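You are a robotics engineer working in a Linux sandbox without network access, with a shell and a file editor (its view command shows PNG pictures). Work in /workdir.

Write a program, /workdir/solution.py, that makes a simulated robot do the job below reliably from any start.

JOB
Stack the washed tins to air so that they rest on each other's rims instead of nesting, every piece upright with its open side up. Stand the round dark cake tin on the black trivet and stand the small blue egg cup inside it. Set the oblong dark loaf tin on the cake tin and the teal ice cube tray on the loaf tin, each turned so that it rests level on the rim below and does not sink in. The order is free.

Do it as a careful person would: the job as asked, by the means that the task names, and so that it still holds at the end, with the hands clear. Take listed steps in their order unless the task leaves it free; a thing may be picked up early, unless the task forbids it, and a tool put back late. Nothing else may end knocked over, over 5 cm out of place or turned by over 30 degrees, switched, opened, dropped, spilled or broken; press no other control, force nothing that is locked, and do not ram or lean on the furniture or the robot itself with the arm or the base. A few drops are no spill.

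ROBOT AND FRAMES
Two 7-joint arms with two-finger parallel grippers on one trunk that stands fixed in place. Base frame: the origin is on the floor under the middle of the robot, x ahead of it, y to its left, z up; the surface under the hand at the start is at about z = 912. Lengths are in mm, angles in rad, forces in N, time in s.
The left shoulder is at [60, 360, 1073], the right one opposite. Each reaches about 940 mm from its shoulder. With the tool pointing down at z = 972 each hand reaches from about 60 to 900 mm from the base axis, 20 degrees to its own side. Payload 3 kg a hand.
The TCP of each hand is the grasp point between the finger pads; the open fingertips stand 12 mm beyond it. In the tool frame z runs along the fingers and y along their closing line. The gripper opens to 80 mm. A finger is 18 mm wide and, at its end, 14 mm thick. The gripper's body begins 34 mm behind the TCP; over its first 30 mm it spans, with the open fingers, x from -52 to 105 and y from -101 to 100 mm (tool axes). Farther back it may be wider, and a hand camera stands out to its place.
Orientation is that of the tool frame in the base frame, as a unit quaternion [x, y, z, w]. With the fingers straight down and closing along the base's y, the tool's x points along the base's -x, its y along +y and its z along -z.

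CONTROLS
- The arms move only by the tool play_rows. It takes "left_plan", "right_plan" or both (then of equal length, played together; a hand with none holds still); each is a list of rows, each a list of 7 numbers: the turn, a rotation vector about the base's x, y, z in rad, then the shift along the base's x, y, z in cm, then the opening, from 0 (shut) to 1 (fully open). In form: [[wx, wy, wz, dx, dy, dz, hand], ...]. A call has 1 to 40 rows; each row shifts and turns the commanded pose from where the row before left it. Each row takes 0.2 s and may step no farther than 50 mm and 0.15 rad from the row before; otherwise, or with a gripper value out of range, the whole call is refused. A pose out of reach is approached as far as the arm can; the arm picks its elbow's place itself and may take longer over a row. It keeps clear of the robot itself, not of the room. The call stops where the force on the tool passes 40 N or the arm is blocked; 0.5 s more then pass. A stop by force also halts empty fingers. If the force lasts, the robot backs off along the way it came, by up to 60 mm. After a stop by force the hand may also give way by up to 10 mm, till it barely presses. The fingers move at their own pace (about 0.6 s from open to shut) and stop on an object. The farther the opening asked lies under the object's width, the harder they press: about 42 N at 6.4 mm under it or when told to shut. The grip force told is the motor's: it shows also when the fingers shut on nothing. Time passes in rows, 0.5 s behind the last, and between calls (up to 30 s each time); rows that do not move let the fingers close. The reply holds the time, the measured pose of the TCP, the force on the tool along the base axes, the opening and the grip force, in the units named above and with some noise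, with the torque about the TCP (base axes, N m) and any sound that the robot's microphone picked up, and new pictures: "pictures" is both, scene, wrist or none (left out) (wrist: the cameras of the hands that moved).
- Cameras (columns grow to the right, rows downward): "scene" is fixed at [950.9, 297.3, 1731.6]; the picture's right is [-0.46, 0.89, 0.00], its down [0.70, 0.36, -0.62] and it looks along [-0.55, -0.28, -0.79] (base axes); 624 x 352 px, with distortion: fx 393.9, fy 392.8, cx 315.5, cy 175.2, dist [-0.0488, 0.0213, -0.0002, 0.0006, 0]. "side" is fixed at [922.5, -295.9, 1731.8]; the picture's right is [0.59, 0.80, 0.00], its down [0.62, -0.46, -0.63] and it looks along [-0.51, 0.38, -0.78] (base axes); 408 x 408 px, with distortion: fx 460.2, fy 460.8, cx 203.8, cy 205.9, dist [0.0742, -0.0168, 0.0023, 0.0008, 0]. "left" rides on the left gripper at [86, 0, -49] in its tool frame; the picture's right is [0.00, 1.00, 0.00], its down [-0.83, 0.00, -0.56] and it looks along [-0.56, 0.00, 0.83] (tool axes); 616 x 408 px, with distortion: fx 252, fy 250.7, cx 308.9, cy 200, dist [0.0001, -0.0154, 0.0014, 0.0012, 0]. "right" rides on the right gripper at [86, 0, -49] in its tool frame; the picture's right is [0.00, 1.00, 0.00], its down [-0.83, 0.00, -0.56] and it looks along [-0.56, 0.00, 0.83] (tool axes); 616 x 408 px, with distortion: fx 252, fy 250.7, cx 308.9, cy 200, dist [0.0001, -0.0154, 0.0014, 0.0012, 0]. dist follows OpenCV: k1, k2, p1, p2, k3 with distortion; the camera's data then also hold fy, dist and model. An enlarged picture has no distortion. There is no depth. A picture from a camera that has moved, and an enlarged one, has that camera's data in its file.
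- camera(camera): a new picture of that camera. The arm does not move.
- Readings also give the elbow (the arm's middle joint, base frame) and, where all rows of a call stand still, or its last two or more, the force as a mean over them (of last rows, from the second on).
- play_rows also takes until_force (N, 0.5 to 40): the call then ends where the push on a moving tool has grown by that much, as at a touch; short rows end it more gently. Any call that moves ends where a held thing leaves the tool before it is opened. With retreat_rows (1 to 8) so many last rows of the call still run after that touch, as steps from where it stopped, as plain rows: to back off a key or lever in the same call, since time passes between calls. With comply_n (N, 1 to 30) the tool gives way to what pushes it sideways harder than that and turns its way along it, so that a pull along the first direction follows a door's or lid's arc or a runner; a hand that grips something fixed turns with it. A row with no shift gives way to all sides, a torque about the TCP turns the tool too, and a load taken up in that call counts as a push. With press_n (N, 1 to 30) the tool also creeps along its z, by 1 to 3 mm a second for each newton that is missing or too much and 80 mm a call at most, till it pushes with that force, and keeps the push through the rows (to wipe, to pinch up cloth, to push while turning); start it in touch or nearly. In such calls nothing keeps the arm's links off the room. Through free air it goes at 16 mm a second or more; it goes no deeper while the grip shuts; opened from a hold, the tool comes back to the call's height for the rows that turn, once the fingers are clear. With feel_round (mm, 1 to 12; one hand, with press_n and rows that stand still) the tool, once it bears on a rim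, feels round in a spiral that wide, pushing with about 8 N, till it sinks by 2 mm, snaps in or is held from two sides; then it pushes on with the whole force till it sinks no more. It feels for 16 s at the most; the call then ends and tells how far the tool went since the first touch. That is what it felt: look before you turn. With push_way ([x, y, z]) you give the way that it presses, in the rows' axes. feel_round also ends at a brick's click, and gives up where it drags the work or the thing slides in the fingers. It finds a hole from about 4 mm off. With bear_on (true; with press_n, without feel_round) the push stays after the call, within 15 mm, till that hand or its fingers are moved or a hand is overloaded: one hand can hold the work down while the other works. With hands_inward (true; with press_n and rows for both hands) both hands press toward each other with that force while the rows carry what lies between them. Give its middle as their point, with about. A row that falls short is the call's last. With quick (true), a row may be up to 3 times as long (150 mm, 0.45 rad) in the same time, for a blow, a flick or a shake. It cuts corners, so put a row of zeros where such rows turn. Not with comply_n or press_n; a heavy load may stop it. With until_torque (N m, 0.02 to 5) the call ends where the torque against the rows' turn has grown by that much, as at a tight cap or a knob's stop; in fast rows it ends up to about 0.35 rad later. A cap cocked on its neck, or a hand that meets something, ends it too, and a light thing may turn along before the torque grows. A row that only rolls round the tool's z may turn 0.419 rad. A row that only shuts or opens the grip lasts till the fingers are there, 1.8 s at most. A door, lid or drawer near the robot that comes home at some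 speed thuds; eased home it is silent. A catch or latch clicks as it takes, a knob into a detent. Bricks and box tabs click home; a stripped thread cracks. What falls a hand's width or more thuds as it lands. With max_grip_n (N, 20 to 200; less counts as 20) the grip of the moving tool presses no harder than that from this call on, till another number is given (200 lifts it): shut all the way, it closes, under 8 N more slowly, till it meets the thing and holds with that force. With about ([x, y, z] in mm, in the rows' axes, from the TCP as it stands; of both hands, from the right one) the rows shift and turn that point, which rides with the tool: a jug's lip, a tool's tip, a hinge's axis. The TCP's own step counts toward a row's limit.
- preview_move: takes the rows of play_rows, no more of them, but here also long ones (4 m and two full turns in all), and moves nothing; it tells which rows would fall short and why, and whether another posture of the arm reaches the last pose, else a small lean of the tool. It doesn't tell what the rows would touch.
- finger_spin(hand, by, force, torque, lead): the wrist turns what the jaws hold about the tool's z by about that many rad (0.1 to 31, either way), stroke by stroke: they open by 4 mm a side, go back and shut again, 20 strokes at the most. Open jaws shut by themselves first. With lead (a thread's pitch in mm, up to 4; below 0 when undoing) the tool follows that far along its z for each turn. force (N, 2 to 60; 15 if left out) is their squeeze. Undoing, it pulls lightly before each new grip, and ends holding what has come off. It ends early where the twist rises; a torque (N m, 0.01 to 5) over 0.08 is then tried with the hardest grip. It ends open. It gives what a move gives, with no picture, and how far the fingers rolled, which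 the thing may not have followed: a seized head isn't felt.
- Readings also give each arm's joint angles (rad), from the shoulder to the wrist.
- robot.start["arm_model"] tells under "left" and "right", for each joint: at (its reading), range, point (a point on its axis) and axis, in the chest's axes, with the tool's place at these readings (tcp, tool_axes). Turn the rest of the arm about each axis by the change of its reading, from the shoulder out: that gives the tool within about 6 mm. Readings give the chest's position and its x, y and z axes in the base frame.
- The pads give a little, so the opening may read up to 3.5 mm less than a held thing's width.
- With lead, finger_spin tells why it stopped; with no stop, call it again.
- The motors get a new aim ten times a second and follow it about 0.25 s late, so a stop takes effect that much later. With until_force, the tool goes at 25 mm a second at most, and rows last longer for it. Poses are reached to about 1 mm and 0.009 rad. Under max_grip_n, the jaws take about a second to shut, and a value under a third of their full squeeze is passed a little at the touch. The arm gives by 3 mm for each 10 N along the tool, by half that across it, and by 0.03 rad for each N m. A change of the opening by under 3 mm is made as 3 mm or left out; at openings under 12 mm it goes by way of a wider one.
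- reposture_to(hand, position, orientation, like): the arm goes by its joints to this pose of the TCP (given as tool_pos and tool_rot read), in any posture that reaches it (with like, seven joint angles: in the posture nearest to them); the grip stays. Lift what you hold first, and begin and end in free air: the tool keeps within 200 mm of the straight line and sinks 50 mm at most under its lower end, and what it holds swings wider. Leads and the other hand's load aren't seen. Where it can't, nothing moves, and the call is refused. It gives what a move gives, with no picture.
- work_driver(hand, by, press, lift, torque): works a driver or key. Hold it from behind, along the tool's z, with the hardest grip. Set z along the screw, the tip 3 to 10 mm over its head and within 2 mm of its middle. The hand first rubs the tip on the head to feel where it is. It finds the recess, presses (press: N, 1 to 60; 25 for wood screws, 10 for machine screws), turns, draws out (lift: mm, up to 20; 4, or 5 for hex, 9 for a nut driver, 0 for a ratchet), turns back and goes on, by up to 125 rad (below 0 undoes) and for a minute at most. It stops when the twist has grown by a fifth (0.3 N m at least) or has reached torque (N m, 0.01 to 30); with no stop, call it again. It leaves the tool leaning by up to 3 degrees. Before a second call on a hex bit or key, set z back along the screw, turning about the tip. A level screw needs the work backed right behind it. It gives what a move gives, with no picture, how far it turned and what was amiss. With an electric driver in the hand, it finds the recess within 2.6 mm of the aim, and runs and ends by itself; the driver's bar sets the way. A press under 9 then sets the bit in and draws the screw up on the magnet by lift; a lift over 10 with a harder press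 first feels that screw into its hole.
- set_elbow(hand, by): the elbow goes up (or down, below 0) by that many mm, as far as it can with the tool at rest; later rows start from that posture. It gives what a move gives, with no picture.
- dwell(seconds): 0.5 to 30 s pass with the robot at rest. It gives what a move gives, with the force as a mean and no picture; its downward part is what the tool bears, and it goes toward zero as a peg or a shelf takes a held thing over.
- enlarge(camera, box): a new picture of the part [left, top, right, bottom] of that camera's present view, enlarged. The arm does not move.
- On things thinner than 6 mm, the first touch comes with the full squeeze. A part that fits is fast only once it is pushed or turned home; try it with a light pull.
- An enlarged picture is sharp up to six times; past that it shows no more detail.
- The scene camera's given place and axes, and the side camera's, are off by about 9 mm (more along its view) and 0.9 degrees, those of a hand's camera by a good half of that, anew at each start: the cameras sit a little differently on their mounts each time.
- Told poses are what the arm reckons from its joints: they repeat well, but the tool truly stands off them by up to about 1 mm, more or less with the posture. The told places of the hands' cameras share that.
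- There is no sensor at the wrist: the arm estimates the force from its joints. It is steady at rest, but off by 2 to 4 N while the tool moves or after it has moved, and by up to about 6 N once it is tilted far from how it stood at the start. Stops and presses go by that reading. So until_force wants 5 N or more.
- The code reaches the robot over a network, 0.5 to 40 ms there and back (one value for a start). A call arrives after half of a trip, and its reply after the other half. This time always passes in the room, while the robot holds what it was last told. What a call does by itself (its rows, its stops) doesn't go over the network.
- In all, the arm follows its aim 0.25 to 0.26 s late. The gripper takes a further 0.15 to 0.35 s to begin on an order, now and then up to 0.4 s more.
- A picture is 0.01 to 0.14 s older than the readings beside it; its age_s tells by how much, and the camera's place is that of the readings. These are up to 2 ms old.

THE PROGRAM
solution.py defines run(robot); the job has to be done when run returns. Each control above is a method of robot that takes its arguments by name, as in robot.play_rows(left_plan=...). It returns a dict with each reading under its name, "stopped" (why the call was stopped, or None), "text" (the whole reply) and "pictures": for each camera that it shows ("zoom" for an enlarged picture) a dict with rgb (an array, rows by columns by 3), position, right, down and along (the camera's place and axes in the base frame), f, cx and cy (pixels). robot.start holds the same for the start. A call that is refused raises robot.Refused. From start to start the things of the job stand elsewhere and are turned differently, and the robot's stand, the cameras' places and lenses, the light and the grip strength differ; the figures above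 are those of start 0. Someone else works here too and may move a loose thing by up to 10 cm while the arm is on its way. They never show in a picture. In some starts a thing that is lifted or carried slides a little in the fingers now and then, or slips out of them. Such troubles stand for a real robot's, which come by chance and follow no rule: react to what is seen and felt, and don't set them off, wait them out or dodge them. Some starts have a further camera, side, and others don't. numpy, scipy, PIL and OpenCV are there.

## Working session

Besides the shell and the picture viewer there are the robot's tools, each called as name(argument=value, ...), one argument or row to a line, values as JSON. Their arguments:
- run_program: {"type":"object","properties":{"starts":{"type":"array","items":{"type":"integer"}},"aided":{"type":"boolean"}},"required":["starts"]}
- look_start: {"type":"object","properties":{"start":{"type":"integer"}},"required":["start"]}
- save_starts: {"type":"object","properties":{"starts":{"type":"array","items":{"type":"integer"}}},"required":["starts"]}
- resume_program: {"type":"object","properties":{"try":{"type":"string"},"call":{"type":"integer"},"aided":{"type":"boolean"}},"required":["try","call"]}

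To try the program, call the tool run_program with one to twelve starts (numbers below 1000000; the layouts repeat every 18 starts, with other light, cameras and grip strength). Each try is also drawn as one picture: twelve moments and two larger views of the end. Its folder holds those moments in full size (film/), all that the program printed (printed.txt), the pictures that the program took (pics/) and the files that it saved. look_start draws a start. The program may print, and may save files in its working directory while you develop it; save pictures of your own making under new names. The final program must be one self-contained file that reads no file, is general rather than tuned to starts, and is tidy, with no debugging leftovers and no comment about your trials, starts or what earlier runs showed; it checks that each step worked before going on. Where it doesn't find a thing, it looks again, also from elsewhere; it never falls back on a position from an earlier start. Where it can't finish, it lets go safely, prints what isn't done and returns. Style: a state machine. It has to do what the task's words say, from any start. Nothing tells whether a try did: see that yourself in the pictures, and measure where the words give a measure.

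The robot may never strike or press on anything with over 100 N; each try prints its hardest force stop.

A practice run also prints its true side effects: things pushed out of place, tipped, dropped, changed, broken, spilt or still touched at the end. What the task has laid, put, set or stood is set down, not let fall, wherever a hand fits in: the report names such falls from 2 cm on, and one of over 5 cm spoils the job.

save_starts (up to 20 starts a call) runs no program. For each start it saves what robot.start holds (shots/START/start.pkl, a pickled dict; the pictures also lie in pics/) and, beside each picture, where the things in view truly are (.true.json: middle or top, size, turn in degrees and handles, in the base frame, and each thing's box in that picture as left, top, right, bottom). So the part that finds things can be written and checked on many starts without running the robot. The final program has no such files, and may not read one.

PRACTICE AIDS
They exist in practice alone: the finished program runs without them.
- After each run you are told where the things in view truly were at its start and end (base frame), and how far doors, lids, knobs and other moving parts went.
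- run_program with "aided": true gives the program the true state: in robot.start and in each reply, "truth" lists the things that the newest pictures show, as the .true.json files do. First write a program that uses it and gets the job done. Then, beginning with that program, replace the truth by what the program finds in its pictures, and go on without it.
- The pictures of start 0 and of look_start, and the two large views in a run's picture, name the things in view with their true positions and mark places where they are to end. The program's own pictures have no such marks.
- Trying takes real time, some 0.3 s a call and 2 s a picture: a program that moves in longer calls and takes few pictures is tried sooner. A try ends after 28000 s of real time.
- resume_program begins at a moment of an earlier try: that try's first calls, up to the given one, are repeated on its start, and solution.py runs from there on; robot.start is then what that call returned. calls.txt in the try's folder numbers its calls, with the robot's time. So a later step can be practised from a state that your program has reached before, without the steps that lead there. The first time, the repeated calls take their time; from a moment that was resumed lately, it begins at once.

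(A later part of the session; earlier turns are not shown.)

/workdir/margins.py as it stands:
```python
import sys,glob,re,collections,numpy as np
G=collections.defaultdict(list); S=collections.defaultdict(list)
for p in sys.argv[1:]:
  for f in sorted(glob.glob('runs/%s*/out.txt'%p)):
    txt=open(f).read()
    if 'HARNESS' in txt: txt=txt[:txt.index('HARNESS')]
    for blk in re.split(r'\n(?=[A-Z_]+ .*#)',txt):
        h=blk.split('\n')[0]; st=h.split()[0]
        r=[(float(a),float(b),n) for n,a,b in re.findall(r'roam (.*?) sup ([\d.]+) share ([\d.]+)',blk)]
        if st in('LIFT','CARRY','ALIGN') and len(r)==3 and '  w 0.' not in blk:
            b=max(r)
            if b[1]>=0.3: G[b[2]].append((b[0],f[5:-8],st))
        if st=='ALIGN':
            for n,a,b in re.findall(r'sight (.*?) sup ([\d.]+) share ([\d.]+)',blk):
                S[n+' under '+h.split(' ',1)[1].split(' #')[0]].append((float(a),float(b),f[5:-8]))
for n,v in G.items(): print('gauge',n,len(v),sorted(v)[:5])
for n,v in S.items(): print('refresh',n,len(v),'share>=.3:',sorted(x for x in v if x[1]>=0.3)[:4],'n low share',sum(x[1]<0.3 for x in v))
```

run_program(
  starts=[150,151,152,153,154,155,156,157,158,159,160,161],
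  aided=true,
)

```text
start 150: the program ran to its end; ended at 234 s after 165 calls; force stops 0; side effects: none; picture: runs/033_start150/film.png
truly, at the start (base frame, mm): cake tin middle [530.0, 100.0, 949.0], turned 0.0 degrees; trivet middle [740.0, 100.0, 921.0], turned -90.0 degrees; egg cup middle [467.0, -329.0, 943.0], turned -71.0 degrees; loaf tin middle [631.0, 323.0, 947.0], turned 158.0 degrees; ice cube tray middle [580.0, -90.0, 928.0], turned 0.0 degrees; saucepan lid middle [953.0, -66.0, 1027.0], turned -130.0 degrees; saucepan middle [900.0, -130.0, 961.0], turned -130.0 degrees; flask cup middle [1050.0, -269.0, 1144.0], turned -90.0 degrees
truly, at the end (base frame, mm): cake tin middle [738.0, 98.0, 967.0], turned 20.0 degrees; trivet middle [740.0, 100.0, 921.0], turned -90.0 degrees; egg cup middle [698.0, 70.0, 965.0], turned -11.0 degrees; loaf tin middle [737.0, 95.0, 1040.0], turned -157.0 degrees; ice cube tray middle [738.0, 97.0, 1091.0], turned -67.0 degrees
truly, parts that move: top left unit drawer slides from 0 (shut) to 600 (open) mm: 0 at the start, 0 to 0 on the way, 0 at the end; dial turns from 0 (shut) to 355 (open) degrees: 0 at the start, 0 to 0 on the way, 0 at the end

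start 151: the program ran to its end; ended at 221 s after 156 calls; force stops 0; side effects: none; picture: runs/033_start151/film.png
truly, at the start (base frame, mm): cake tin middle [480.0, 100.0, 949.0], turned 0.0 degrees; trivet middle [690.0, 100.0, 921.0], turned -90.0 degrees; egg cup middle [576.0, -255.0, 943.0], turned 107.0 degrees; loaf tin middle [550.0, 320.0, 947.0], turned 0.0 degrees; ice cube tray middle [516.0, -99.0, 928.0], turned 3.0 degrees; saucepan lid middle [903.0, -66.0, 1027.0], turned -130.0 degrees; saucepan middle [850.0, -130.0, 961.0], turned -130.0 degrees; flask cup middle [1000.0, -270.0, 1144.0], turned -90.0 degrees; vacuum flask middle [1000.0, -270.0, 1038.0], turned -90.0 degrees; tea towel middle [568.0, 600.0, 915.0], its own corners [[443.0, 442.0, 913.0], [448.0, 443.0, 915.0], [447.0, 450.0, 916.0], [448.0, 454.0, 918.0]], 26% lying open; measuring jug middle [940.0, 130.0, 984.0], turned -60.0 degrees; dial middle [1010.0, 0.0, 960.0], turned to 0.0 degrees (shut 0.0, open 355.0)
truly, at the end (base frame, mm): cake tin middle [691.0, 99.0, 967.0], turned -1.0 degrees; trivet middle [690.0, 100.0, 921.0], turned -90.0 degrees; egg cup middle [651.0, 72.0, 965.0], turned 136.0 degrees; loaf tin middle [690.0, 98.0, 1040.0], turned -15.0 degrees; ice cube tray middle [689.0, 100.0, 1091.0], turned 75.0 degrees
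truly, parts that move: dial turns from 0 (shut) to 355 (open) degrees: 0 at the start, 0 to 0 on the way, 0 at the end; top left unit drawer slides from 0 (shut) to 600 (open) mm: 0 at the start, 0 to 0 on the way, 0 at the end

start 152: the program ran to its end; ended at 237 s after 176 calls; force stops 0; side effects: none; picture: runs/033_start152/film.png
truly, at the start (base frame, mm): cake tin middle [530.0, 50.0, 949.0], turned 0.0 degrees; trivet middle [740.0, 50.0, 921.0], turned -90.0 degrees; egg cup middle [649.0, -415.0, 943.0], turned -70.0 degrees; loaf tin middle [600.0, 270.0, 947.0], turned 0.0 degrees; ice cube tray middle [532.0, -267.0, 928.0], turned -94.0 degrees; tea towel middle [618.0, 550.0, 915.0], its own corners [[493.0, 392.0, 913.0], [498.0, 393.0, 915.0], [497.0, 400.0, 916.0], [498.0, 404.0, 918.0]], 26% lying open; colander middle [940.0, 380.0, 974.0], turned -80.0 degrees
truly, at the end (base frame, mm): cake tin middle [740.0, 48.0, 967.0], turned -4.0 degrees; trivet middle [740.0, 50.0, 921.0], turned -90.0 degrees; egg cup middle [703.0, 21.0, 965.0], turned -42.0 degrees; loaf tin middle [740.0, 45.0, 1040.0], turned -106.0 degrees; ice cube tray middle [742.0, 45.0, 1091.0], turned -2.0 degrees
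truly, parts that move: top left unit drawer slides from 0 (shut) to 600 (open) mm: 0 at the start, 0 to 0 on the way, 0 at the end; dial turns from 0 (shut) to 355 (open) degrees: 0 at the start, 0 to 0 on the way, 0 at the end

start 153: the program ran to its end; ended at 278 s after 189 calls; force stops 0; side effects: none; picture: runs/033_start153/film.png
truly, at the start (base frame, mm): cake tin middle [514.0, 28.0, 949.0], turned -178.0 degrees; trivet middle [740.0, 0.0, 921.0], turned -90.0 degrees; egg cup middle [557.0, -296.0, 943.0], turned -123.0 degrees; loaf tin middle [550.0, 223.0, 947.0], turned 2.0 degrees; ice cube tray middle [580.0, -190.0, 928.0], turned 0.0 degrees; tea towel middle [618.0, 500.0, 915.0], its own corners [[493.0, 342.0, 913.0], [498.0, 343.0, 915.0], [497.0, 350.0, 916.0], [498.0, 354.0, 918.0]], 26% lying open; dishwasher program dial middle [435.0, -145.0, 795.0], turned to 0.0 degrees (shut 0.0, open 240.0)
truly, at the end (base frame, mm): cake tin middle [741.0, 0.0, 967.0], turned -158.0 degrees; trivet middle [740.0, 0.0, 921.0], turned -90.0 degrees; egg cup middle [702.0, -26.0, 965.0], turned -99.0 degrees; loaf tin middle [741.0, 1.0, 1040.0], turned -58.0 degrees; ice cube tray middle [743.0, 0.0, 1091.0], turned 32.0 degrees
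truly, parts that move: dishwasher program dial turns from 0 (shut) to 240 (open) degrees: 0 at the start, 0 to 0 on the way, 0 at the end; dial turns from 0 (shut) to 355 (open) degrees: 0 at the start, 0 to 0 on the way, 0 at the end; top left unit drawer slides from 0 (shut) to 600 (open) mm: 0 at the start, 0 to 0 on the way, 0 at the end; second left unit drawer slides from 0 (shut) to 600 (open) mm: 0 at the start, 0 to 0 on the way, 0 at the end

start 154: the program ran to its end; ended at 244 s after 173 calls; force stops 0; side effects: none; picture: runs/033_start154/film.png
truly, at the start (base frame, mm): cake tin middle [530.0, 100.0, 949.0], turned 0.0 degrees; trivet middle [740.0, 100.0, 921.0], turned -90.0 degrees; egg cup middle [559.0, -387.0, 943.0], turned -159.0 degrees; loaf tin middle [632.0, 316.0, 947.0], turned 170.0 degrees; ice cube tray middle [574.0, -173.0, 928.0], turned -84.0 degrees; tea towel middle [618.0, 600.0, 915.0], its own corners [[493.0, 442.0, 913.0], [498.0, 443.0, 915.0], [497.0, 450.0, 916.0], [498.0, 454.0, 918.0]], 26% lying open
truly, at the end (base frame, mm): cake tin middle [739.0, 98.0, 967.0], turned 4.0 degrees; trivet middle [740.0, 100.0, 921.0], turned -90.0 degrees; egg cup middle [701.0, 72.0, 965.0], turned -99.0 degrees; loaf tin middle [737.0, 95.0, 1040.0], turned -159.0 degrees; ice cube tray middle [738.0, 97.0, 1091.0], turned -68.0 degrees
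truly, parts that move: dishwasher start button slides from 0 (shut) to 2 (open) mm: -0 at the start, -0 to -0 on the way, -0 at the end; dishwasher power button slides from 0 (shut) to 2 (open) mm: -0 at the start, -0 to -0 on the way, -0 at the end; dishwasher program dial turns from 0 (shut) to 240 (open) degrees: 0 at the start, 0 to 0 on the way, 0 at the end; top left unit drawer slides from 0 (shut) to 600 (open) mm: 0 at the start, 0 to 0 on the way, 0 at the end; dial turns from 0 (shut) to 355 (open) degrees: 0 at the start, 0 to 0 on the way, 0 at the end; second left unit drawer slides from 0 (shut) to 600 (open) mm: 0 at the start, 0 to 0 on the way, 0 at the end

start 155: the program ran to its end; ended at 243 s after 170 calls; force stops 0; side effects: none; picture: runs/033_start155/film.png
truly, at the start (base frame, mm): cake tin middle [480.0, 100.0, 949.0], turned 0.0 degrees; trivet middle [690.0, 100.0, 921.0], turned -90.0 degrees; egg cup middle [639.0, -386.0, 943.0], turned 122.0 degrees; loaf tin middle [550.0, 320.0, 947.0], turned 0.0 degrees; ice cube tray middle [530.0, -90.0, 928.0], turned 0.0 degrees; tea towel middle [568.0, 600.0, 915.0], its own corners [[443.0, 442.0, 913.0], [448.0, 443.0, 915.0], [447.0, 450.0, 916.0], [448.0, 454.0, 918.0]], 26% lying open; colander middle [890.0, 430.0, 974.0], turned -80.0 degrees; saucepan lid middle [903.0, -66.0, 1027.0], turned -130.0 degrees
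truly, at the end (base frame, mm): cake tin middle [689.0, 99.0, 967.0], turned 0.0 degrees; trivet middle [690.0, 100.0, 921.0], turned -90.0 degrees; egg cup middle [650.0, 72.0, 965.0], turned 154.0 degrees; loaf tin middle [688.0, 97.0, 1040.0], turned -15.0 degrees; ice cube tray middle [690.0, 100.0, 1091.0], turned 75.0 degrees
truly, parts that move: dial turns from 0 (shut) to 355 (open) degrees: 0 at the start, 0 to 0 on the way, 0 at the end

start 156: the program ran to its end; ended at 294 s after 202 calls; force stops 0; side effects: none; picture: runs/033_start156/film.png
truly, at the start (base frame, mm): cake tin middle [480.0, 50.0, 949.0], turned 0.0 degrees; trivet middle [690.0, 50.0, 921.0], turned -90.0 degrees; egg cup middle [522.0, -274.0, 943.0], turned 92.0 degrees; loaf tin middle [567.0, 254.0, 947.0], turned -171.0 degrees; ice cube tray middle [530.0, -140.0, 928.0], turned 0.0 degrees; saucepan lid middle [903.0, -116.0, 1027.0], turned -130.0 degrees; saucepan middle [850.0, -180.0, 961.0], turned -130.0 degrees
truly, at the end (base frame, mm): cake tin middle [690.0, 48.0, 967.0], turned 15.0 degrees; trivet middle [690.0, 50.0, 921.0], turned -90.0 degrees; egg cup middle [679.0, 41.0, 965.0], turned 120.0 degrees; loaf tin middle [689.0, 47.0, 1040.0], turned 174.0 degrees; ice cube tray middle [689.0, 50.0, 1091.0], turned 85.0 degrees
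truly, parts that move: dishwasher program dial turns from 0 (shut) to 240 (open) degrees: 0 at the start, 0 to 0 on the way, 0 at the end; top left unit drawer slides from 0 (shut) to 600 (open) mm: 0 at the start, 0 to 0 on the way, 0 at the end; dial turns from 0 (shut) to 355 (open) degrees: 0 at the start, 0 to 0 on the way, 0 at the end; second left unit drawer slides from 0 (shut) to 600 (open) mm: 0 at the start, 0 to 0 on the way, 0 at the end

start 157: the program ran to its end; ended at 326 s after 215 calls; force stops 0; side effects: none; picture: runs/033_start157/film.png
truly, at the start (base frame, mm): cake tin middle [473.0, 77.0, 949.0], turned -5.0 degrees; trivet middle [690.0, 50.0, 921.0], turned -90.0 degrees; egg cup middle [503.0, -429.0, 943.0], turned 34.0 degrees; loaf tin middle [569.0, 306.0, 947.0], turned 3.0 degrees; ice cube tray middle [530.0, -140.0, 928.0], turned 0.0 degrees; saucepan lid middle [903.0, -116.0, 1027.0], turned -130.0 degrees; dishwasher program dial middle [385.0, -95.0, 795.0], turned to 0.0 degrees (shut 0.0, open 240.0); saucepan middle [850.0, -180.0, 961.0], turned -130.0 degrees; tea towel middle [568.0, 550.0, 915.0], its own corners [[443.0, 392.0, 913.0], [448.0, 393.0, 915.0], [447.0, 400.0, 916.0], [448.0, 404.0, 918.0]], 26% lying open
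truly, at the end (base frame, mm): cake tin middle [690.0, 49.0, 967.0], turned -3.0 degrees; trivet middle [690.0, 50.0, 921.0], turned -90.0 degrees; egg cup middle [678.0, 42.0, 965.0], turned 63.0 degrees; loaf tin middle [689.0, 47.0, 1040.0], turned -12.0 degrees; ice cube tray middle [689.0, 49.0, 1091.0], turned 78.0 degrees
truly, parts that move: dishwasher program dial turns from 0 (shut) to 240 (open) degrees: 0 at the start, 0 to 0 on the way, 0 at the end; top left unit drawer slides from 0 (shut) to 600 (open) mm: 0 at the start, 0 to 0 on the way, 0 at the end; dial turns from 0 (shut) to 355 (open) degrees: 0 at the start, 0 to 0 on the way, 0 at the end; second left unit drawer slides from 0 (shut) to 600 (open) mm: 0 at the start, 0 to 0 on the way, 0 at the end

start 158: the program ran to its end; ended at 230 s after 172 calls; force stops 0; side effects: none; picture: runs/033_start158/film.png
truly, at the start (base frame, mm): cake tin middle [480.0, 50.0, 949.0], turned 0.0 degrees; trivet middle [690.0, 50.0, 921.0], turned -90.0 degrees; egg cup middle [499.0, -416.0, 943.0], turned -129.0 degrees; loaf tin middle [593.0, 286.0, 947.0], turned -7.0 degrees; ice cube tray middle [529.0, -222.0, 928.0], turned -48.0 degrees; saucepan lid middle [903.0, -116.0, 1027.0], turned -130.0 degrees; saucepan middle [850.0, -180.0, 961.0], turned -130.0 degrees; colander middle [890.0, 380.0, 974.0], turned -80.0 degrees; flask cup middle [1000.0, -319.0, 1144.0], turned -90.0 degrees; tea towel middle [568.0, 550.0, 915.0], its own corners [[443.0, 392.0, 913.0], [448.0, 393.0, 915.0], [447.0, 400.0, 916.0], [447.0, 405.0, 918.0]], 26% lying open; dishwasher program dial middle [385.0, -95.0, 795.0], turned to 0.0 degrees (shut 0.0, open 240.0)
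truly, at the end (base frame, mm): cake tin middle [691.0, 49.0, 967.0], turned 18.0 degrees; trivet middle [690.0, 50.0, 921.0], turned -90.0 degrees; egg cup middle [680.0, 39.0, 965.0], turned -99.0 degrees; loaf tin middle [691.0, 47.0, 1040.0], turned -8.0 degrees; ice cube tray middle [690.0, 44.0, 1091.0], turned -98.0 degrees
truly, parts that move: dishwasher program dial turns from 0 (shut) to 240 (open) degrees: 0 at the start, 0 to 0 on the way, 0 at the end; top left unit drawer slides from 0 (shut) to 600 (open) mm: 0 at the start, 0 to 0 on the way, 0 at the end; dial turns from 0 (shut) to 355 (open) degrees: 0 at the start, 0 to 0 on the way, 0 at the end; second left unit drawer slides from 0 (shut) to 600 (open) mm: 0 at the start, 0 to 0 on the way, 0 at the end

start 159: the program ran to its end; ended at 227 s after 165 calls; force stops 0; side effects: none; picture: runs/033_start159/film.png
truly, at the start (base frame, mm): cake tin middle [530.0, 50.0, 949.0], turned 0.0 degrees; trivet middle [740.0, 50.0, 921.0], turned -90.0 degrees; egg cup middle [517.0, -338.0, 943.0], turned 169.0 degrees; loaf tin middle [600.0, 270.0, 947.0], turned 0.0 degrees; ice cube tray middle [580.0, -140.0, 928.0], turned 0.0 degrees
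truly, at the end (base frame, mm): cake tin middle [739.0, 48.0, 967.0], turned -4.0 degrees; trivet middle [740.0, 50.0, 921.0], turned -90.0 degrees; egg cup middle [701.0, 22.0, 965.0], turned -162.0 degrees; loaf tin middle [740.0, 47.0, 1040.0], turned -105.0 degrees; ice cube tray middle [740.0, 47.0, 1091.0], turned -15.0 degrees
truly, parts that move: dishwasher program dial turns from 0 (shut) to 240 (open) degrees: 0 at the start, 0 to 0 on the way, 0 at the end; top left unit drawer slides from 0 (shut) to 600 (open) mm: 0 at the start, 0 to 0 on the way, 0 at the end; dial turns from 0 (shut) to 355 (open) degrees: 0 at the start, 0 to 0 on the way, 0 at the end; second left unit drawer slides from 0 (shut) to 600 (open) mm: 0 at the start, 0 to 0 on the way, 0 at the end

start 160: the program ran to its end; ended at 238 s after 166 calls; force stops 0; side effects: none; picture: runs/033_start160/film.png
truly, at the start (base frame, mm): cake tin middle [530.0, 100.0, 949.0], turned 0.0 degrees; trivet middle [740.0, 100.0, 921.0], turned -90.0 degrees; egg cup middle [521.0, -314.0, 943.0], turned 161.0 degrees; loaf tin middle [622.0, 305.0, 947.0], turned 7.0 degrees; ice cube tray middle [551.0, -159.0, 928.0], turned -159.0 degrees; tea towel middle [618.0, 600.0, 915.0], its own corners [[493.0, 442.0, 913.0], [498.0, 443.0, 915.0], [497.0, 450.0, 916.0], [498.0, 454.0, 918.0]], 26% lying open
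truly, at the end (base frame, mm): cake tin middle [739.0, 99.0, 967.0], turned 21.0 degrees; trivet middle [740.0, 100.0, 921.0], turned -90.0 degrees; egg cup middle [702.0, 72.0, 965.0], turned -139.0 degrees; loaf tin middle [738.0, 97.0, 1040.0], turned 22.0 degrees; ice cube tray middle [738.0, 99.0, 1091.0], turned -68.0 degrees
truly, parts that move: top left unit drawer slides from 0 (shut) to 600 (open) mm: 0 at the start, 0 to 0 on the way, 0 at the end; dial turns from 0 (shut) to 355 (open) degrees: 0 at the start, 0 to 0 on the way, 0 at the end

start 161: the program ran to its end; ended at 266 s after 183 calls; force stops 0; side effects: none; picture: runs/033_start161/film.png
truly, at the start (base frame, mm): cake tin middle [480.0, 50.0, 949.0], turned 0.0 degrees; trivet middle [690.0, 50.0, 921.0], turned -90.0 degrees; egg cup middle [582.0, -241.0, 943.0], turned -77.0 degrees; loaf tin middle [533.0, 253.0, 947.0], turned -2.0 degrees; ice cube tray middle [425.0, -259.0, 928.0], turned -86.0 degrees; tea towel middle [568.0, 550.0, 915.0], its own corners [[443.0, 392.0, 913.0], [448.0, 393.0, 915.0], [447.0, 400.0, 916.0], [448.0, 404.0, 918.0]], 26% lying open; saucepan lid middle [903.0, -116.0, 1027.0], turned -130.0 degrees; saucepan middle [850.0, -180.0, 961.0], turned -130.0 degrees; colander middle [890.0, 380.0, 974.0], turned -80.0 degrees; flask cup middle [1000.0, -320.0, 1144.0], turned -90.0 degrees; top left unit drawer middle [656.0, 470.0, 776.0], slid to 0.0 (shut 0.0, open 600.0)
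truly, at the end (base frame, mm): cake tin middle [688.0, 50.0, 967.0], turned 15.0 degrees; trivet middle [690.0, 50.0, 921.0], turned -90.0 degrees; egg cup middle [677.0, 42.0, 965.0], turned -46.0 degrees; loaf tin middle [688.0, 50.0, 1040.0], turned -17.0 degrees; ice cube tray middle [687.0, 49.0, 1091.0], turned -108.0 degrees
truly, parts that move: top left unit drawer slides from 0 (shut) to 600 (open) mm: 0 at the start, 0 to 0 on the way, 0 at the end; dishwasher program dial turns from 0 (shut) to 240 (open) degrees: 0 at the start, 0 to 0 on the way, 0 at the end; dial turns from 0 (shut) to 355 (open) degrees: 0 at the start, 0 to 0 on the way, 0 at the end; second left unit drawer slides from 0 (shut) to 600 (open) mm: 0 at the start, 0 to 0 on the way, 0 at the end
```

```bash
cd /workdir; cat > flow.sh <<'E'
#!/bin/bash
# irregular state flows of a run
for f in runs/$1*/out.txt; do echo -n "${f:14:-8}: "; grep -E "^[A-Z_]+ .*#|HARNESS|slipped|MOVED" $f | awk '{printf "%s ", ($1=="HARNESS"? "<<H>>" : $1=="The"? "SLIP" : $1=="!!" ? "MOVED" : substr($1,1,4)"/"substr($2,1,1))}' | sed -E 's/CARR\/. (CARR\/. )*/CARR* /g; s/APPR\/(.) GRAS\/. LIFT\/. CARR\* ALIG\/. SET_\/. RELE\/. INSP\/. /ok-\1 /g; s/CHOO\/. //g; s/^SURV\/N //'; echo; done
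E
chmod +x flow.sh; ./flow.sh 033; python3 margins.py 033 | cut -c1-200
```

```text
150: ok-c ok-e ok-l ok-i 
151: ok-c ok-e ok-l ok-i 
152: ok-c ok-e ok-l ok-i 
153: ok-c APPR/e MOVED SEAR/e ok-e ok-l APPR/i GRAS/i LIFT/i CARR* SEAR/i SLIP MOVED ok-i 
154: ok-c ok-e APPR/l MOVED SEAR/l ok-l ok-i 
155: ok-c ok-e APPR/l MOVED SEAR/l ok-l ok-i 
156: ok-c APPR/e GRAS/e LIFT/e CARR* ALIG/e PUT_/e PARK/e SEAR/e MOVED ok-e ok-l ok-i 
157: ok-c ok-e ok-l APPR/i GRAS/i LIFT/i CARR* SEAR/i SLIP MOVED APPR/i GRAS/i LIFT/i SEAR/i SLIP APPR/i GRAS/i LIFT/i SEAR/i SLIP ok-i 
158: ok-c ok-e ok-l ok-i 
159: ok-c ok-e ok-l ok-i 
160: ok-c ok-e ok-l ok-i 
161: APPR/c MOVED SEAR/c ok-c ok-e ok-l APPR/i GRAS/i LIFT/i SEAR/i SLIP ok-i 
gauge cake tin 51 [(0.64, '033_start160', 'CARRY'), (0.67, '033_start160', 'ALIGN'), (0.67, '033_start161', 'CARRY'), (0.68, '033_start160', 'CARRY'), (0.72, '033_start150', 'CARRY')]
gauge egg cup 91 [(0.48, '033_start156', 'ALIGN'), (0.49, '033_start156', 'CARRY'), (0.53, '033_start156', 'CARRY'), (0.56, '033_start158', 'CARRY'), (0.57, '033_start158', 'ALIGN')]
gauge loaf tin 71 [(0.57, '033_start159', 'CARRY'), (0.59, '033_start152', 'CARRY'), (0.61, '033_start151', 'CARRY'), (0.63, '033_start159', 'CARRY'), (0.64, '033_start151', 'CARRY')]
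gauge ice cube tray 88 [(0.65, '033_start151', 'CARRY'), (0.66, '033_start151', 'CARRY'), (0.66, '033_start155', 'CARRY'), (0.66, '033_start155', 'CARRY'), (0.66, '033_start157', 'CARRY')]
refresh trivet under cake tin 12 share>=.3: [] n low share 12
refresh cake tin under egg cup 12 share>=.3: [(0.65, 1.47, '033_start156'), (0.65, 1.5, '033_start155'), (0.7, 1.37, '033_start150'), (0.7, 1.41, '033_start160')] n low share 0
refresh cake tin under loaf tin 12 share>=.3: [(0.55, 0.77, '033_start160'), (0.56, 0.72, '033_start153'), (0.57, 0.56, '033_start159'), (0.61, 0.55, '033_start151')] n low share 0
refresh loaf tin under ice cube tray 12 share>=.3: [(0.54, 0.57, '033_start151'), (0.61, 0.59, '033_start152'), (0.63, 0.58, '033_start156'), (0.65, 0.46, '033_start154')] n low share 0
```

```bash
cd /workdir && sed -n '/^INSPECT loaf/,$p' runs/033_start157/out.txt | grep -v "^     roam" | cut -c1-175 | head -60; echo ----; sed -n '/^INSPECT loaf/,$p' runs/033_start161/out.txt | grep -v "^     roam" | cut -c1-175 | sed -n 3,24p; echo ----; sed -n '/^APPROACH egg/,/^PARK/p' runs/033_start156/out.txt | cut -c1-130
```

```text
INSPECT loaf tin #41 t 181.9
     sight loaf tin sup 0.82 share 2.00 err [0.1, 0.3, 0.3] yaw -0.1 tilt 0.0/0
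CHOOSE loaf tin #42 t 181.9
     ice cube tray left cost 2.1 g [ 0.  0. 22.] gc 0.0 at [ 529. -139.  934.] to [ 689.   47. 1097.] twist -1.54 -0.54 stretch 601 656
APPROACH ice cube tray #43 t 181.9
     sight ice cube tray sup 0.84 share 1.25 err [-1.1, -1.2, 0.4] yaw -0.4 tilt 0.0/0
GRASP ice cube tray #44 t 197.7
     w 4.8 slide [0.6, 0.4, 0.2] [0.0, -0.3, -0.1] F [0.4, 3.0, 0.8]
LIFT ice cube tray #45 t 202.2
     w 4.8 slide [0.8, 0.9, -0.9] [-0.3, -0.6, 0.1] F [1.2, -0.3, 0.3]
CARRY ice cube tray #46 t 203.3
     move {'left': [0.2, 0.5, 0.1]} ok stopped in row 4 (left hand): the held thing left the tool; the commanded pose is now the measured o 
     w 0.0 slide [0.8, 0.9, -0.9] [-0.3, -0.6, 0.1] F [-1.8, -0.7, -0.1]
SEARCH ice cube tray #47 t 207.3
The ice cube tray slipped out of the fingers.
     !! MOVED ice cube tray [530.0, -138.0, 966.0] -> [531.0, -147.0, 928.0] yaw 0.0 -5.0 tilt 0 (in work: ice cube tray)
     find ice cube tray sup 0.86 share 2.00 err [0.0, 0.4, 0.7] yaw -0.3 tilt 0.0/0
CHOOSE ice cube tray #48 t 214.1
     ice cube tray left cost 2.3 g [ 0.  0. 22.] gc 0.0 at [ 531. -147.  935.] to [ 689.   47. 1097.] twist -1.63 -0.54 stretch 607 656
APPROACH ice cube tray #49 t 214.1
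     sight ice cube tray sup 0.82 share 1.26 err [-0.7, -0.8, 0.6] yaw -0.4 tilt 0.0/0
GRASP ice cube tray #50 t 231.9
     w 4.8 slide [-0.4, 0.3, -0.5] [0.1, 0.3, 0.2] F [-1.7, 2.3, 1.1]
LIFT ice cube tray #51 t 236.3
     move {'left': [0.4, -0.4, 0.1]} ok stopped in row 3 (left hand): the held thing left the tool; the commanded pose is now the measured o 
     w 0.0 slide [-0.4, 0.3, -0.5] [0.1, 0.3, 0.2] F [0.1, 3.5, 0.0]
SEARCH ice cube tray #52 t 237.6
The ice cube tray slipped out of the fingers.
     find ice cube tray sup 0.85 share 2.00 err [0.2, -0.3, 0.8] yaw -0.2 tilt 0.0/0
CHOOSE ice cube tray #53 t 245.0
     ice cube tray left cost 2.3 g [ 0.  0. 22.] gc 0.0 at [ 531. -146.  935.] to [ 689.   47. 1097.] twist -1.63 -0.54 stretch 607 656
APPROACH ice cube tray #54 t 245.0
     sight ice cube tray sup 0.83 share 1.27 err [-0.6, -1.2, 0.6] yaw -0.4 tilt 0.0/0
GRASP ice cube tray #55 t 261.4
     w 4.8 slide [0.5, -0.4, 0.6] [-0.2, -0.2, 0.2] F [-0.5, 2.4, 1.0]
LIFT ice cube tray #56 t 265.8
     move {'left': [0.5, 0.4, 0.3]} ok stopped in row 3 (left hand): the held thing left the tool; the commanded pose is now the measured o 
     w 0.0 slide [0.5, -0.4, 0.6] [-0.2, -0.2, 0.2] F [-0.5, 3.5, 0.4]
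SEARCH ice cube tray #57 t 267.2
The ice cube tray slipped out of the fingers.
     find ice cube tray sup 0.86 share 2.00 err [-0.7, 0.1, 0.6] yaw -0.4 tilt 0.0/0
CHOOSE ice cube tray #58 t 274.7
     ice cube tray left cost 2.3 g [ 0.  0. 22.] gc 0.0 at [ 531. -146.  935.] to [ 689.   47. 1097.] twist -1.61 -0.54 stretch 607 656
APPROACH ice cube tray #59 t 274.7
     sight ice cube tray sup 0.80 share 1.27 err [-1.5, -0.7, 0.4] yaw -0.6 tilt 0.0/0
GRASP ice cube tray #60 t 291.6
     sight ice cube tray sup 0.81 share 0.76 err [-1.5, -1.0, 0.8] yaw -1.0 tilt 0.0/0
     w 4.8 slide [-1.2, 0.6, 0.7] [0.2, 0.2, -0.0] F [1.6, 1.7, 2.1]
LIFT ice cube tray #61 t 296.6
     w 4.8 slide [-1.4, 0.7, 0.2] [-0.1, -0.1, 0.2] F [-0.9, 1.2, 0.4]
CARRY ice cube tray #62 t 297.8
     w 4.8 slide [-1.1, 0.9, 0.2] [-0.1, -0.3, 0.2] F [0.8, 2.2, -0.8]
CARRY ice cube tray #63 t 300.4
     w 4.8 slide [-1.4, 0.9, 0.1] [0.1, -0.2, 0.1] F [-1.7, 1.1, 0.8]
CARRY ice cube tray #64 t 302.7
     w 4.8 slide [-1.9, 1.1, 0.1] [0.2, -0.2, -0.1] F [-0.4, 1.5, -0.2]
CARRY ice cube tray #65 t 305.5
     w 4.8 slide [-2.0, 0.7, 0.2] [-0.1, 0.1, 0.1] F [0.3, 1.6, -0.4]
CARRY ice cube tray #66 t 307.9
     w 4.8 slide [-1.7, 0.2, 0.6] [-0.2, 0.4, 0.3] F [-0.9, 0.5, -0.6]
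----
CHOOSE loaf tin #41 t 185.9
     ice cube tray right cost 3.1 g [-36.   0.  22.] gc 1.2 at [ 429. -295.  934.] to [ 677.   17. 1097.] twist 0.69 -0.06 stretch 294 675
APPROACH ice cube tray #42 t 185.9
     sight ice cube tray sup 0.78 share 1.41 err [0.1, 1.9, 0.3] yaw 0.8 tilt 0.1/0
GRASP ice cube tray #43 t 199.2
     w 4.8 slide [-0.3, -0.1, -0.5] [0.2, -0.4, -0.1] F [-1.0, -0.1, -0.8]
LIFT ice cube tray #44 t 204.0
     w 0.0 slide [-0.3, -0.1, -0.5] [0.2, -0.4, -0.1] F [0.2, -1.4, -1.7]
SEARCH ice cube tray #45 t 205.1
The ice cube tray slipped out of the fingers.
     move {'right': [-0.7, -0.4, -47.7]} SHORT stopped in row 1 (right hand): the held thing left the tool; the commanded pose is now the measured  
     find ice cube tray sup 0.84 share 2.00 err [0.1, 0.7, -0.2] yaw 0.4 tilt 0.0/0
CHOOSE ice cube tray #46 t 210.8
     ice cube tray right cost 3.1 g [-36.   0.  22.] gc 1.2 at [ 429. -297.  934.] to [ 677.   17. 1097.] twist 0.69 -0.06 stretch 294 675
APPROACH ice cube tray #47 t 210.8
     sight ice cube tray sup 0.79 share 1.39 err [-0.0, 2.4, 0.3] yaw 0.5 tilt 0.0/0
GRASP ice cube tray #48 t 224.7
     w 4.8 slide [-0.3, -0.4, -0.7] [0.1, 0.1, -0.3] F [-0.3, -1.5, 0.0]
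LIFT ice cube tray #49 t 229.1
     w 4.8 slide [-2.4, -0.5, -2.0] [0.2, -0.5, -0.4] F [1.5, -0.9, -2.5]
CARRY ice cube tray #50 t 230.2
     w 4.4 slide [-2.9, -0.3, -1.6] [-0.0, -0.4, -0.3] F [1.7, -1.6, -1.9]
----
APPROACH egg cup #14 t 82.8
     sight egg cup sup 0.84 share 1.93 err [-1.8, -0.4, -0.8] yaw 0.0 tilt 0.0/0
GRASP egg cup #15 t 97.8
     sight egg cup sup 0.78 share 1.39 err [-2.3, 1.1, -0.8] yaw 0.0 tilt 0.0/0
     w 46.1 slide [0.6, -0.0, -0.4] [0.0, -0.2, 0.0] F [1.2, -0.7, 2.8]
LIFT egg cup #16 t 104.0
     roam egg cup sup 0.73 share 1.08 err [-1.7, 0.7, -1.3] yaw 0.0 tilt 1.0/0
     roam egg cup sup 0.72 share 1.08 err [-1.7, 0.9, -1.5] yaw 0.0 tilt 1.1/0
     roam egg cup sup 0.71 share 1.08 err [-1.7, 1.0, -1.7] yaw 0.0 tilt 1.1/0
     w 46.1 slide [-0.2, 0.8, 0.0] [-0.1, 0.9, 0.0] F [1.5, 2.0, -2.2]
CARRY egg cup #17 t 105.1
     roam egg cup sup 0.62 share 1.10 err [-0.1, 1.0, -0.8] yaw 0.0 tilt 0.5/1
     roam egg cup sup 0.62 share 1.10 err [-0.0, 1.4, -1.2] yaw 0.0 tilt 0.5/1
     roam egg cup sup 0.62 share 1.10 err [-0.1, 1.4, -1.4] yaw 0.0 tilt 0.4/1
     w 46.1 slide [-0.2, 0.2, -0.2] [0.4, 1.0, 0.0] F [-0.1, 2.2, -1.0]
CARRY egg cup #18 t 107.5
     roam egg cup sup 0.53 share 1.08 err [-0.9, 0.2, -1.4] yaw 0.0 tilt 0.4/1
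     roam egg cup sup 0.45 share 1.06 err [-0.3, -0.8, -3.4] yaw 0.0 tilt 1.1/1
     roam egg cup sup 0.45 share 1.04 err [-0.4, -0.6, -3.7] yaw 0.0 tilt 1.2/1
     w 46.1 slide [-0.8, 0.4, -0.2] [0.3, 0.5, 0.0] F [1.1, -0.2, -3.3]
CARRY egg cup #19 t 110.9
     roam egg cup sup 0.60 share 1.06 err [-1.6, 0.0, -0.5] yaw 0.0 tilt 0.3/1
     roam egg cup sup 0.60 share 1.04 err [-1.7, 0.2, -0.7] yaw 0.0 tilt 0.3/1
     roam egg cup sup 0.59 share 1.04 err [-1.8, 0.3, -0.9] yaw 0.0 tilt 0.3/1
     w 46.1 slide [-0.5, 0.7, -0.6] [-0.0, 0.5, 0.0] F [0.6, -0.9, 0.4]
CARRY egg cup #20 t 114.1
     roam egg cup sup 0.49 share 1.08 err [-0.9, -0.5, -0.6] yaw 0.0 tilt 0.2/1
     roam egg cup sup 0.46 share 1.06 err [-2.2, 2.0, -4.3] yaw 0.0 tilt 0.3/1
     roam egg cup sup 0.48 share 1.02 err [-2.7, 2.3, -5.1] yaw 0.0 tilt 0.4/1
     w 46.1 slide [-0.5, 0.7, -0.6] [-0.0, 0.5, 0.0] F [0.5, -0.9, 0.7]
CARRY egg cup #21 t 117.3
     w 46.1 slide [-0.5, 0.7, -0.6] [-0.0, 0.5, 0.0] F [0.9, -0.6, -1.9]
ALIGN egg cup #22 t 120.6
     roam egg cup sup 0.48 share 1.06 err [-2.0, 1.0, -1.4] yaw 0.0 tilt 0.5/1
     roam egg cup sup 0.46 share 1.02 err [-2.8, 2.8, -4.3] yaw 0.0 tilt 0.6/1
     roam egg cup sup 0.46 share 0.98 err [-3.3, 3.3, -5.4] yaw 0.0 tilt 1.1/1
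     w 46.1 slide [-0.5, 0.7, -0.6] [-0.0, 0.5, 0.0] F [1.0, 0.3, -0.6]
PUT_BACK egg cup #23 t 121.9
     w 46.1 slide [-0.5, 0.7, -0.6] [-0.0, 0.5, 0.0] F [1.0, 0.3, -0.6]
PARK egg cup #24 t 121.9
APPROACH egg cup #27 t 143.8
     sight egg cup sup 0.82 share 1.95 err [-2.0, 0.6, -0.1] yaw 0.0 tilt 0.0/0
GRASP egg cup #28 t 159.8
     w 46.1 slide [0.6, 0.3, -0.7] [0.0, -0.0, -0.1] F [1.0, 1.7, -0.2]
LIFT egg cup #29 t 165.3
     roam egg cup sup 0.83 share 1.02 err [-1.5, -0.7, 0.6] yaw 0.0 tilt 0.3/0
     roam egg cup sup 0.82 share 1.02 err [-1.4, -0.3, 0.3] yaw 0.0 tilt 0.5/0
     roam egg cup sup 0.81 share 1.02 err [-1.3, 0.3, -0.0] yaw 0.0 tilt 0.5/0
     w 46.1 slide [1.3, 1.4, -0.9] [-0.3, 0.0, -0.1] F [2.1, 0.1, -2.0]
CARRY egg cup #30 t 166.4
     roam egg cup sup 0.83 share 0.96 err [-1.5, -1.4, 0.7] yaw 0.0 tilt 0.3/0
     roam egg cup sup 0.80 share 1.00 err [-1.1, -0.2, 0.1] yaw 0.0 tilt 0.3/0
     roam egg cup sup 0.81 share 1.00 err [-1.3, -0.6, 0.3] yaw 0.0 tilt 0.5/0
     w 46.1 slide [1.5, 1.6, -1.3] [-0.4, 0.1, -0.1] F [1.4, 1.4, -1.6]
CARRY egg cup #31 t 169.9
     roam egg cup sup 0.73 share 1.06 err [-1.1, 1.8, -0.0] yaw 0.0 tilt 0.8/1
     roam egg cup sup 0.73 share 1.06 err [-1.1, 2.0, -0.2] yaw 0.0 tilt 0.8/1
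     roam egg cup sup 0.73 share 1.06 err [-1.0, 2.3, -0.3] yaw 0.0 tilt 0.8/1
     w 46.1 slide [-1.4, 1.3, -0.5] [-0.0, -0.7, -0.1] F [-0.7, 0.4, -0.1]
CARRY egg cup #32 t 172.8
     roam egg cup sup 0.77 share 0.98 err [-1.6, -2.3, 0.1] yaw 0.0 tilt 0.4/1
     roam egg cup sup 0.77 share 1.00 err [-1.6, -2.0, -0.1] yaw 0.0 tilt 0.4/1
     roam egg cup sup 0.77 share 1.00 err [-1.7, -1.8, -0.2] yaw 0.0 tilt 0.4/1
     w 46.1 slide [1.7, 1.3, -1.1] [-0.3, 0.4, -0.1] F [0.3, -0.5, -0.7]
CARRY egg cup #33 t 176.0
     roam egg cup sup 0.79 share 1.04 err [-1.4, -0.5, 0.0] yaw 0.0 tilt 0.6/1
     roam egg cup sup 0.79 share 1.06 err [-1.4, -0.1, -0.2] yaw 0.0 tilt 0.7/1
     roam egg cup sup 0.75 share 1.06 err [-1.4, 0.7, -0.7] yaw 0.0 tilt 0.4/1
     w 46.1 slide [0.2, 1.7, -0.0] [-0.3, 0.8, -0.1] F [-0.3, -0.7, 0.4]
CARRY egg cup #34 t 179.1
     w 46.1 slide [0.2, 1.7, -0.0] [-0.3, 0.8, -0.1] F [1.0, 1.3, 0.2]
ALIGN egg cup #35 t 182.3
     roam egg cup sup 0.65 share 1.08 err [-1.4, -1.2, -0.3] yaw 0.0 tilt 1.0/1
     roam egg cup sup 0.63 share 1.06 err [-1.6, 4.3, -2.7] yaw 0.0 tilt 0.9/1
     roam egg cup sup 0.63 share 1.06 err [-1.4, 4.6, -2.9] yaw 0.0 tilt 0.9/1
     sight cake tin sup 0.65 share 1.47 err [-0.1, 0.1, -0.9] yaw 0.0 tilt 0.1/0
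     w 45.9 slide [0.5, 1.6, -0.4] [-0.3, 0.7, -0.1] F [1.2, 2.2, -0.6]
SET_DOWN egg cup #36 t 185.4
     move {'right': [0.5, 0.2, 11.3]} SHORT stopped in row 23 (right hand): the force on the tool changed by as much as was asked;
     roam egg cup sup 0.81 share 1.08 err [-0.3, -3.0, 1.5] yaw 0.0 tilt 0.3/1
     roam egg cup sup 0.71 share 1.10 err [-1.2, 1.4, -0.2] yaw 0.0 tilt 1.2/1
     roam egg cup sup 0.71 share 1.08 err [-1.4, 2.0, -0.4] yaw 0.0 tilt 1.3/1
     w 46.1 slide [2.5, 1.5, -2.0] [-0.1, 0.4, -0.1] F [0.9, 1.5, 1.8]
RELEASE egg cup #37 t 190.5
INSPECT egg cup #38 t 197.4
     roam egg cup sup 0.80 share 1.93 err [0.7, 1.6, -1.3] yaw 0.0 tilt 0.7/0
     sight egg cup sup 0.80 share 1.89 err [0.6, 1.3, -1.4] yaw 0.0 tilt 0.0/0
CHOOSE egg cup #39 t 197.4
     loaf tin left cost 0.1 g [ 0. 52. 48.] gc 0.0 at [561. 305. 960.] to [ 696.  100. 1052.] twist 0.99 1.02 stretch 418 618
APPROACH loaf tin #40 t 197.4
     sight loaf tin sup 0.81 share 1.47 err [-0.1, -0.1, -0.2] yaw -0.5 tilt 0.2/0
GRASP loaf tin #41 t 210.4
     w 2.9 slide [-0.5, 0.0, -0.3] [-0.0, -0.0, -0.1] F [-0.4, -1.5, -0.7]
LIFT loaf tin #42 t 215.3
     roam loaf tin sup 0.76 share 0.69 err [-1.2, 1.4, 0.9] yaw -0.6 tilt 2.7/1
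     roam loaf tin sup 0.75 share 0.69 err [-0.9, 1.6, 0.2] yaw -0.7 tilt 2.4/1
     roam loaf tin sup 0.74 share 0.69 err [-0.5, 1.4, -0.6] yaw -0.9 tilt 1.7/1
     w 2.9 slide [1.8, -0.1, -3.4] [-2.1, 0.2, 0.2] F [-0.7, -0.5, -5.1]
CARRY loaf tin #43 t 216.5
     roam loaf tin sup 0.72 share 0.69 err [-0.8, 1.8, 0.6] yaw -0.1 tilt 0.3/2
     roam loaf tin sup 0.72 share 0.69 err [-0.5, 1.9, -0.1] yaw -0.2 tilt 0.7/2
     roam loaf tin sup 0.71 share 0.69 err [-0.0, 1.6, -0.9] yaw -0.4 tilt 1.4/2
     w 2.9 slide [1.1, -0.1, -2.2] [-1.8, 0.2, -0.0] F [0.2, -2.2, -4.7]
CARRY loaf tin #44 t 219.9
     roam loaf tin sup 0.72 share 0.72 err [0.5, 1.5, 0.1] yaw -0.1 tilt 0.5/2
     roam loaf tin sup 0.72 share 0.72 err [0.7, 1.6, -0.5] yaw -0.2 tilt 0.8/2
     roam loaf tin sup 0.70 share 0.72 err [1.2, 0.4, -2.0] yaw -0.4 tilt 2.4/2
     w 2.9 slide [0.8, -0.1, -1.9] [-1.5, 0.1, 0.2] F [-0.3, -1.7, -4.2]
CARRY loaf tin #45 t 222.8
     roam loaf tin sup 0.76 share 0.73 err [-0.3, 0.8, 0.6] yaw -0.2 tilt 0.8/2
     roam loaf tin sup 0.75 share 0.74 err [-0.1, 0.7, -0.1] yaw -0.3 tilt 1.3/2
     roam loaf tin sup 0.75 share 0.74 err [0.1, 0.6, -0.7] yaw -0.4 tilt 1.8/2
     w 2.9 slide [1.2, -0.1, -2.1] [-1.5, 0.3, 0.2] F [-0.3, -0.3, -4.6]
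CARRY loaf tin #46 t 226.0
     w 2.9 slide [1.2, -0.1, -2.1] [-1.5, 0.3, 0.2] F [-0.2, -1.2, -5.0]
ALIGN loaf tin #47 t 228.8
     roam loaf tin sup 0.73 share 0.75 err [-0.5, 1.9, -0.8] yaw -0.3 tilt 0.9/2
     roam loaf tin sup 0.73 share 0.75 err [-0.4, 2.0, -1.1] yaw -0.3 tilt 1.1/2
     roam loaf tin sup 0.73 share 0.75 err [-0.3, 2.1, -1.5] yaw -0.4 tilt 1.2/2
     sight cake tin sup 0.62 share 0.60 err [-1.3, -0.1, -0.9] yaw 0.0 tilt 0.1/0
     w 2.9 slide [1.0, -0.2, -1.2] [-1.2, -0.0, 0.4] F [-0.3, -1.1, -5.4]
SET_DOWN loaf tin #48 t 230.5
     move {'left': [0.4, 0.1, 11.5]} SHORT stopped in row 10 (left hand): the force on the tool changed by as much as was asked; t
     roam loaf tin sup 0.74 share 0.75 err [-0.1, 1.0, -0.4] yaw -0.1 tilt 0.8/1
     roam loaf tin sup 0.74 share 0.75 err [-0.1, 1.0, -0.8] yaw -0.2 tilt 1.0/1
     roam loaf tin sup 0.74 share 0.75 err [-0.0, 0.9, -1.1] yaw -0.2 tilt 1.2/1
     w 2.9 slide [1.3, -0.1, -1.0] [-0.8, 0.2, 0.2] F [0.1, -1.4, -3.8]
RELEASE loaf tin #49 t 233.0
INSPECT loaf tin #50 t 240.4
     roam loaf tin sup 0.77 share 2.00 err [0.7, 0.5, -1.5] yaw 0.1 tilt 0.2/0
     sight loaf tin sup 0.77 share 2.00 err [0.8, 0.4, -1.4] yaw 0.2 tilt 0.0/0
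CHOOSE loaf tin #51 t 240.4
     ice cube tray left cost 2.2 g [ 0.  0. 22.] gc 0.0 at [ 529. -140.  933.] to [ 690.   47. 1096.] twist -1.54 -0.43 stretch 60
APPROACH ice cube tray #52 t 240.4
     sight ice cube tray sup 0.80 share 1.26 err [-0.7, -1.9, -0.8] yaw -0.6 tilt 0.1/0
GRASP ice cube tray #53 t 256.1
     w 4.8 slide [0.0, 0.2, -0.7] [0.2, 0.1, 0.3] F [-1.7, -1.3, 0.5]
LIFT ice cube tray #54 t 260.6
     roam ice cube tray sup 0.76 share 0.85 err [-1.2, -2.0, -0.4] yaw -0.2 tilt 0.6/0
     roam ice cube tray sup 0.76 share 0.85 err [-1.1, -2.0, -0.5] yaw -0.2 tilt 0.6/0
     roam ice cube tray sup 0.76 share 0.85 err [-1.2, -2.1, -0.4] yaw -0.2 tilt 0.6/0
     w 4.8 slide [-0.7, 0.6, -1.0] [-0.3, -0.1, 0.4] F [0.2, -0.1, -1.7]
CARRY ice cube tray #55 t 261.8
     roam ice cube tray sup 0.71 share 0.82 err [-1.4, -1.7, -0.3] yaw -0.1 tilt 0.4/1
     roam ice cube tray sup 0.70 share 0.83 err [-1.3, -1.6, -0.4] yaw -0.2 tilt 0.4/1
     roam ice cube tray sup 0.70 share 0.84 err [-1.6, -1.2, -1.0] yaw -0.5 tilt 0.3/1
     w 4.8 slide [-0.7, 0.8, -1.8] [-0.3, -0.4, 0.2] F [0.6, -0.9, -2.5]
CARRY ice cube tray #56 t 265.8
     roam ice cube tray sup 0.69 share 0.83 err [-0.6, -1.7, -0.5] yaw -0.0 tilt 0.5/0
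     roam ice cube tray sup 0.69 share 0.83 err [-0.6, -1.7, -0.6] yaw -0.1 tilt 0.4/0
     roam ice cube tray sup 0.68 share 0.84 err [-0.6, -1.7, -0.7] yaw -0.1 tilt 0.4/0
     w 4.8 slide [-0.3, 0.8, -2.1] [-0.2, -0.4, 0.3] F [-0.3, 0.6, -2.3]
CARRY ice cube tray #57 t 268.1
     roam ice cube tray sup 0.68 share 0.76 err [-0.9, -2.2, -0.4] yaw -0.6 tilt 0.2/1
     roam ice cube tray sup 0.67 share 0.75 err [-0.6, -2.1, -0.4] yaw -0.6 tilt 0.1/1
     roam ice cube tray sup 0.67 share 0.76 err [-0.5, -2.1, -0.4] yaw -0.6 tilt 0.1/1
     w 4.8 slide [-1.1, 1.0, -2.1] [-0.0, -0.3, 0.3] F [-0.2, -2.1, -2.3]
CARRY ice cube tray #58 t 270.5
     roam ice cube tray sup 0.74 share 0.73 err [-0.5, -3.0, -0.7] yaw -0.8 tilt 0.4/1
     roam ice cube tray sup 0.74 share 0.73 err [-0.6, -3.1, -0.8] yaw -0.8 tilt 0.5/1
     roam ice cube tray sup 0.74 share 0.73 err [-0.6, -3.1, -0.8] yaw -0.8 tilt 0.5/1
     w 4.8 slide [-1.4, 0.8, -1.4] [-0.0, -0.2, 0.6] F [-0.1, -1.0, -1.4]
CARRY ice cube tray #59 t 272.8
     roam ice cube tray sup 0.78 share 0.71 err [0.6, -3.1, -0.2] yaw -1.1 tilt 0.1/1
     roam ice cube tray sup 0.77 share 0.71 err [0.3, -3.5, -0.3] yaw -1.1 tilt 0.1/1
     roam ice cube tray sup 0.78 share 0.71 err [0.4, -3.2, -0.4] yaw -1.1 tilt 0.1/1
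     w 4.8 slide [-1.6, 0.8, -1.1] [-0.2, 0.1, 0.5] F [-1.4, -0.9, -2.7]
CARRY ice cube tray #60 t 275.2
     roam ice cube tray sup 0.77 share 0.73 err [0.6, -3.0, -0.5] yaw -0.8 tilt 0.4/1
     roam ice cube tray sup 0.77 share 0.72 err [0.6, -3.2, -0.5] yaw -0.7 tilt 0.3/1
     roam ice cube tray sup 0.77 share 0.72 err [0.6, -3.1, -0.6] yaw -0.7 tilt 0.3/1
     w 4.8 slide [-1.3, 0.9, -0.8] [-0.0, 0.2, 0.4] F [-0.2, -2.1, -1.7]
CARRY ice cube tray #61 t 277.9
     w 4.8 slide [-1.3, 0.9, -0.8] [-0.0, 0.2, 0.4] F [-1.5, -1.6, -0.3]
ALIGN ice cube tray #62 t 279.9
     roam ice cube tray sup 0.74 share 0.74 err [-0.4, -3.6, 0.1] yaw -1.4 tilt 0.2/1
     roam ice cube tray sup 0.73 share 0.73 err [-0.4, -3.3, 0.0] yaw -1.3 tilt 0.1/1
     roam ice cube tray sup 0.74 share 0.74 err [-0.4, -3.5, 0.0] yaw -1.4 tilt 0.1/1
     sight loaf tin sup 0.63 share 0.58 err [-0.0, 0.6, -1.3] yaw 0.1 tilt 0.0/0
     w 4.8 slide [-1.4, 0.5, -2.2] [0.1, -0.6, 0.9] F [-0.5, -2.3, -0.6]
SET_DOWN ice cube tray #63 t 284.0
     move {'left': [0.8, -1.1, 12.0]} SHORT stopped in row 10 (left hand): the force on the tool changed by as much as was asked; 
     roam ice cube tray sup 0.75 share 0.73 err [0.6, -1.9, -0.2] yaw -0.7 tilt 0.3/0
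     roam ice cube tray sup 0.75 share 0.73 err [0.6, -2.0, -0.2] yaw -0.7 tilt 0.4/0
     roam ice cube tray sup 0.75 share 0.73 err [0.6, -2.1, -0.2] yaw -0.7 tilt 0.4/0
     w 4.8 slide [-0.9, 0.3, -1.3] [-0.1, -0.6, 0.7] F [0.0, -1.8, 1.7]
RELEASE ice cube tray #64 t 286.6
INSPECT ice cube tray #65 t 294.2
     roam ice cube tray sup 0.83 share 2.00 err [-0.2, 0.9, -0.7] yaw 0.1 tilt 0.4/0
     sight ice cube tray sup 0.82 share 2.00 err [-0.1, 0.6, -1.0] yaw -0.1 tilt 0.0/0
CHOOSE ice cube tray #66 t 294.2
cake tin: in place
egg cup: in place
loaf tin: in place
ice cube tray: in place
```

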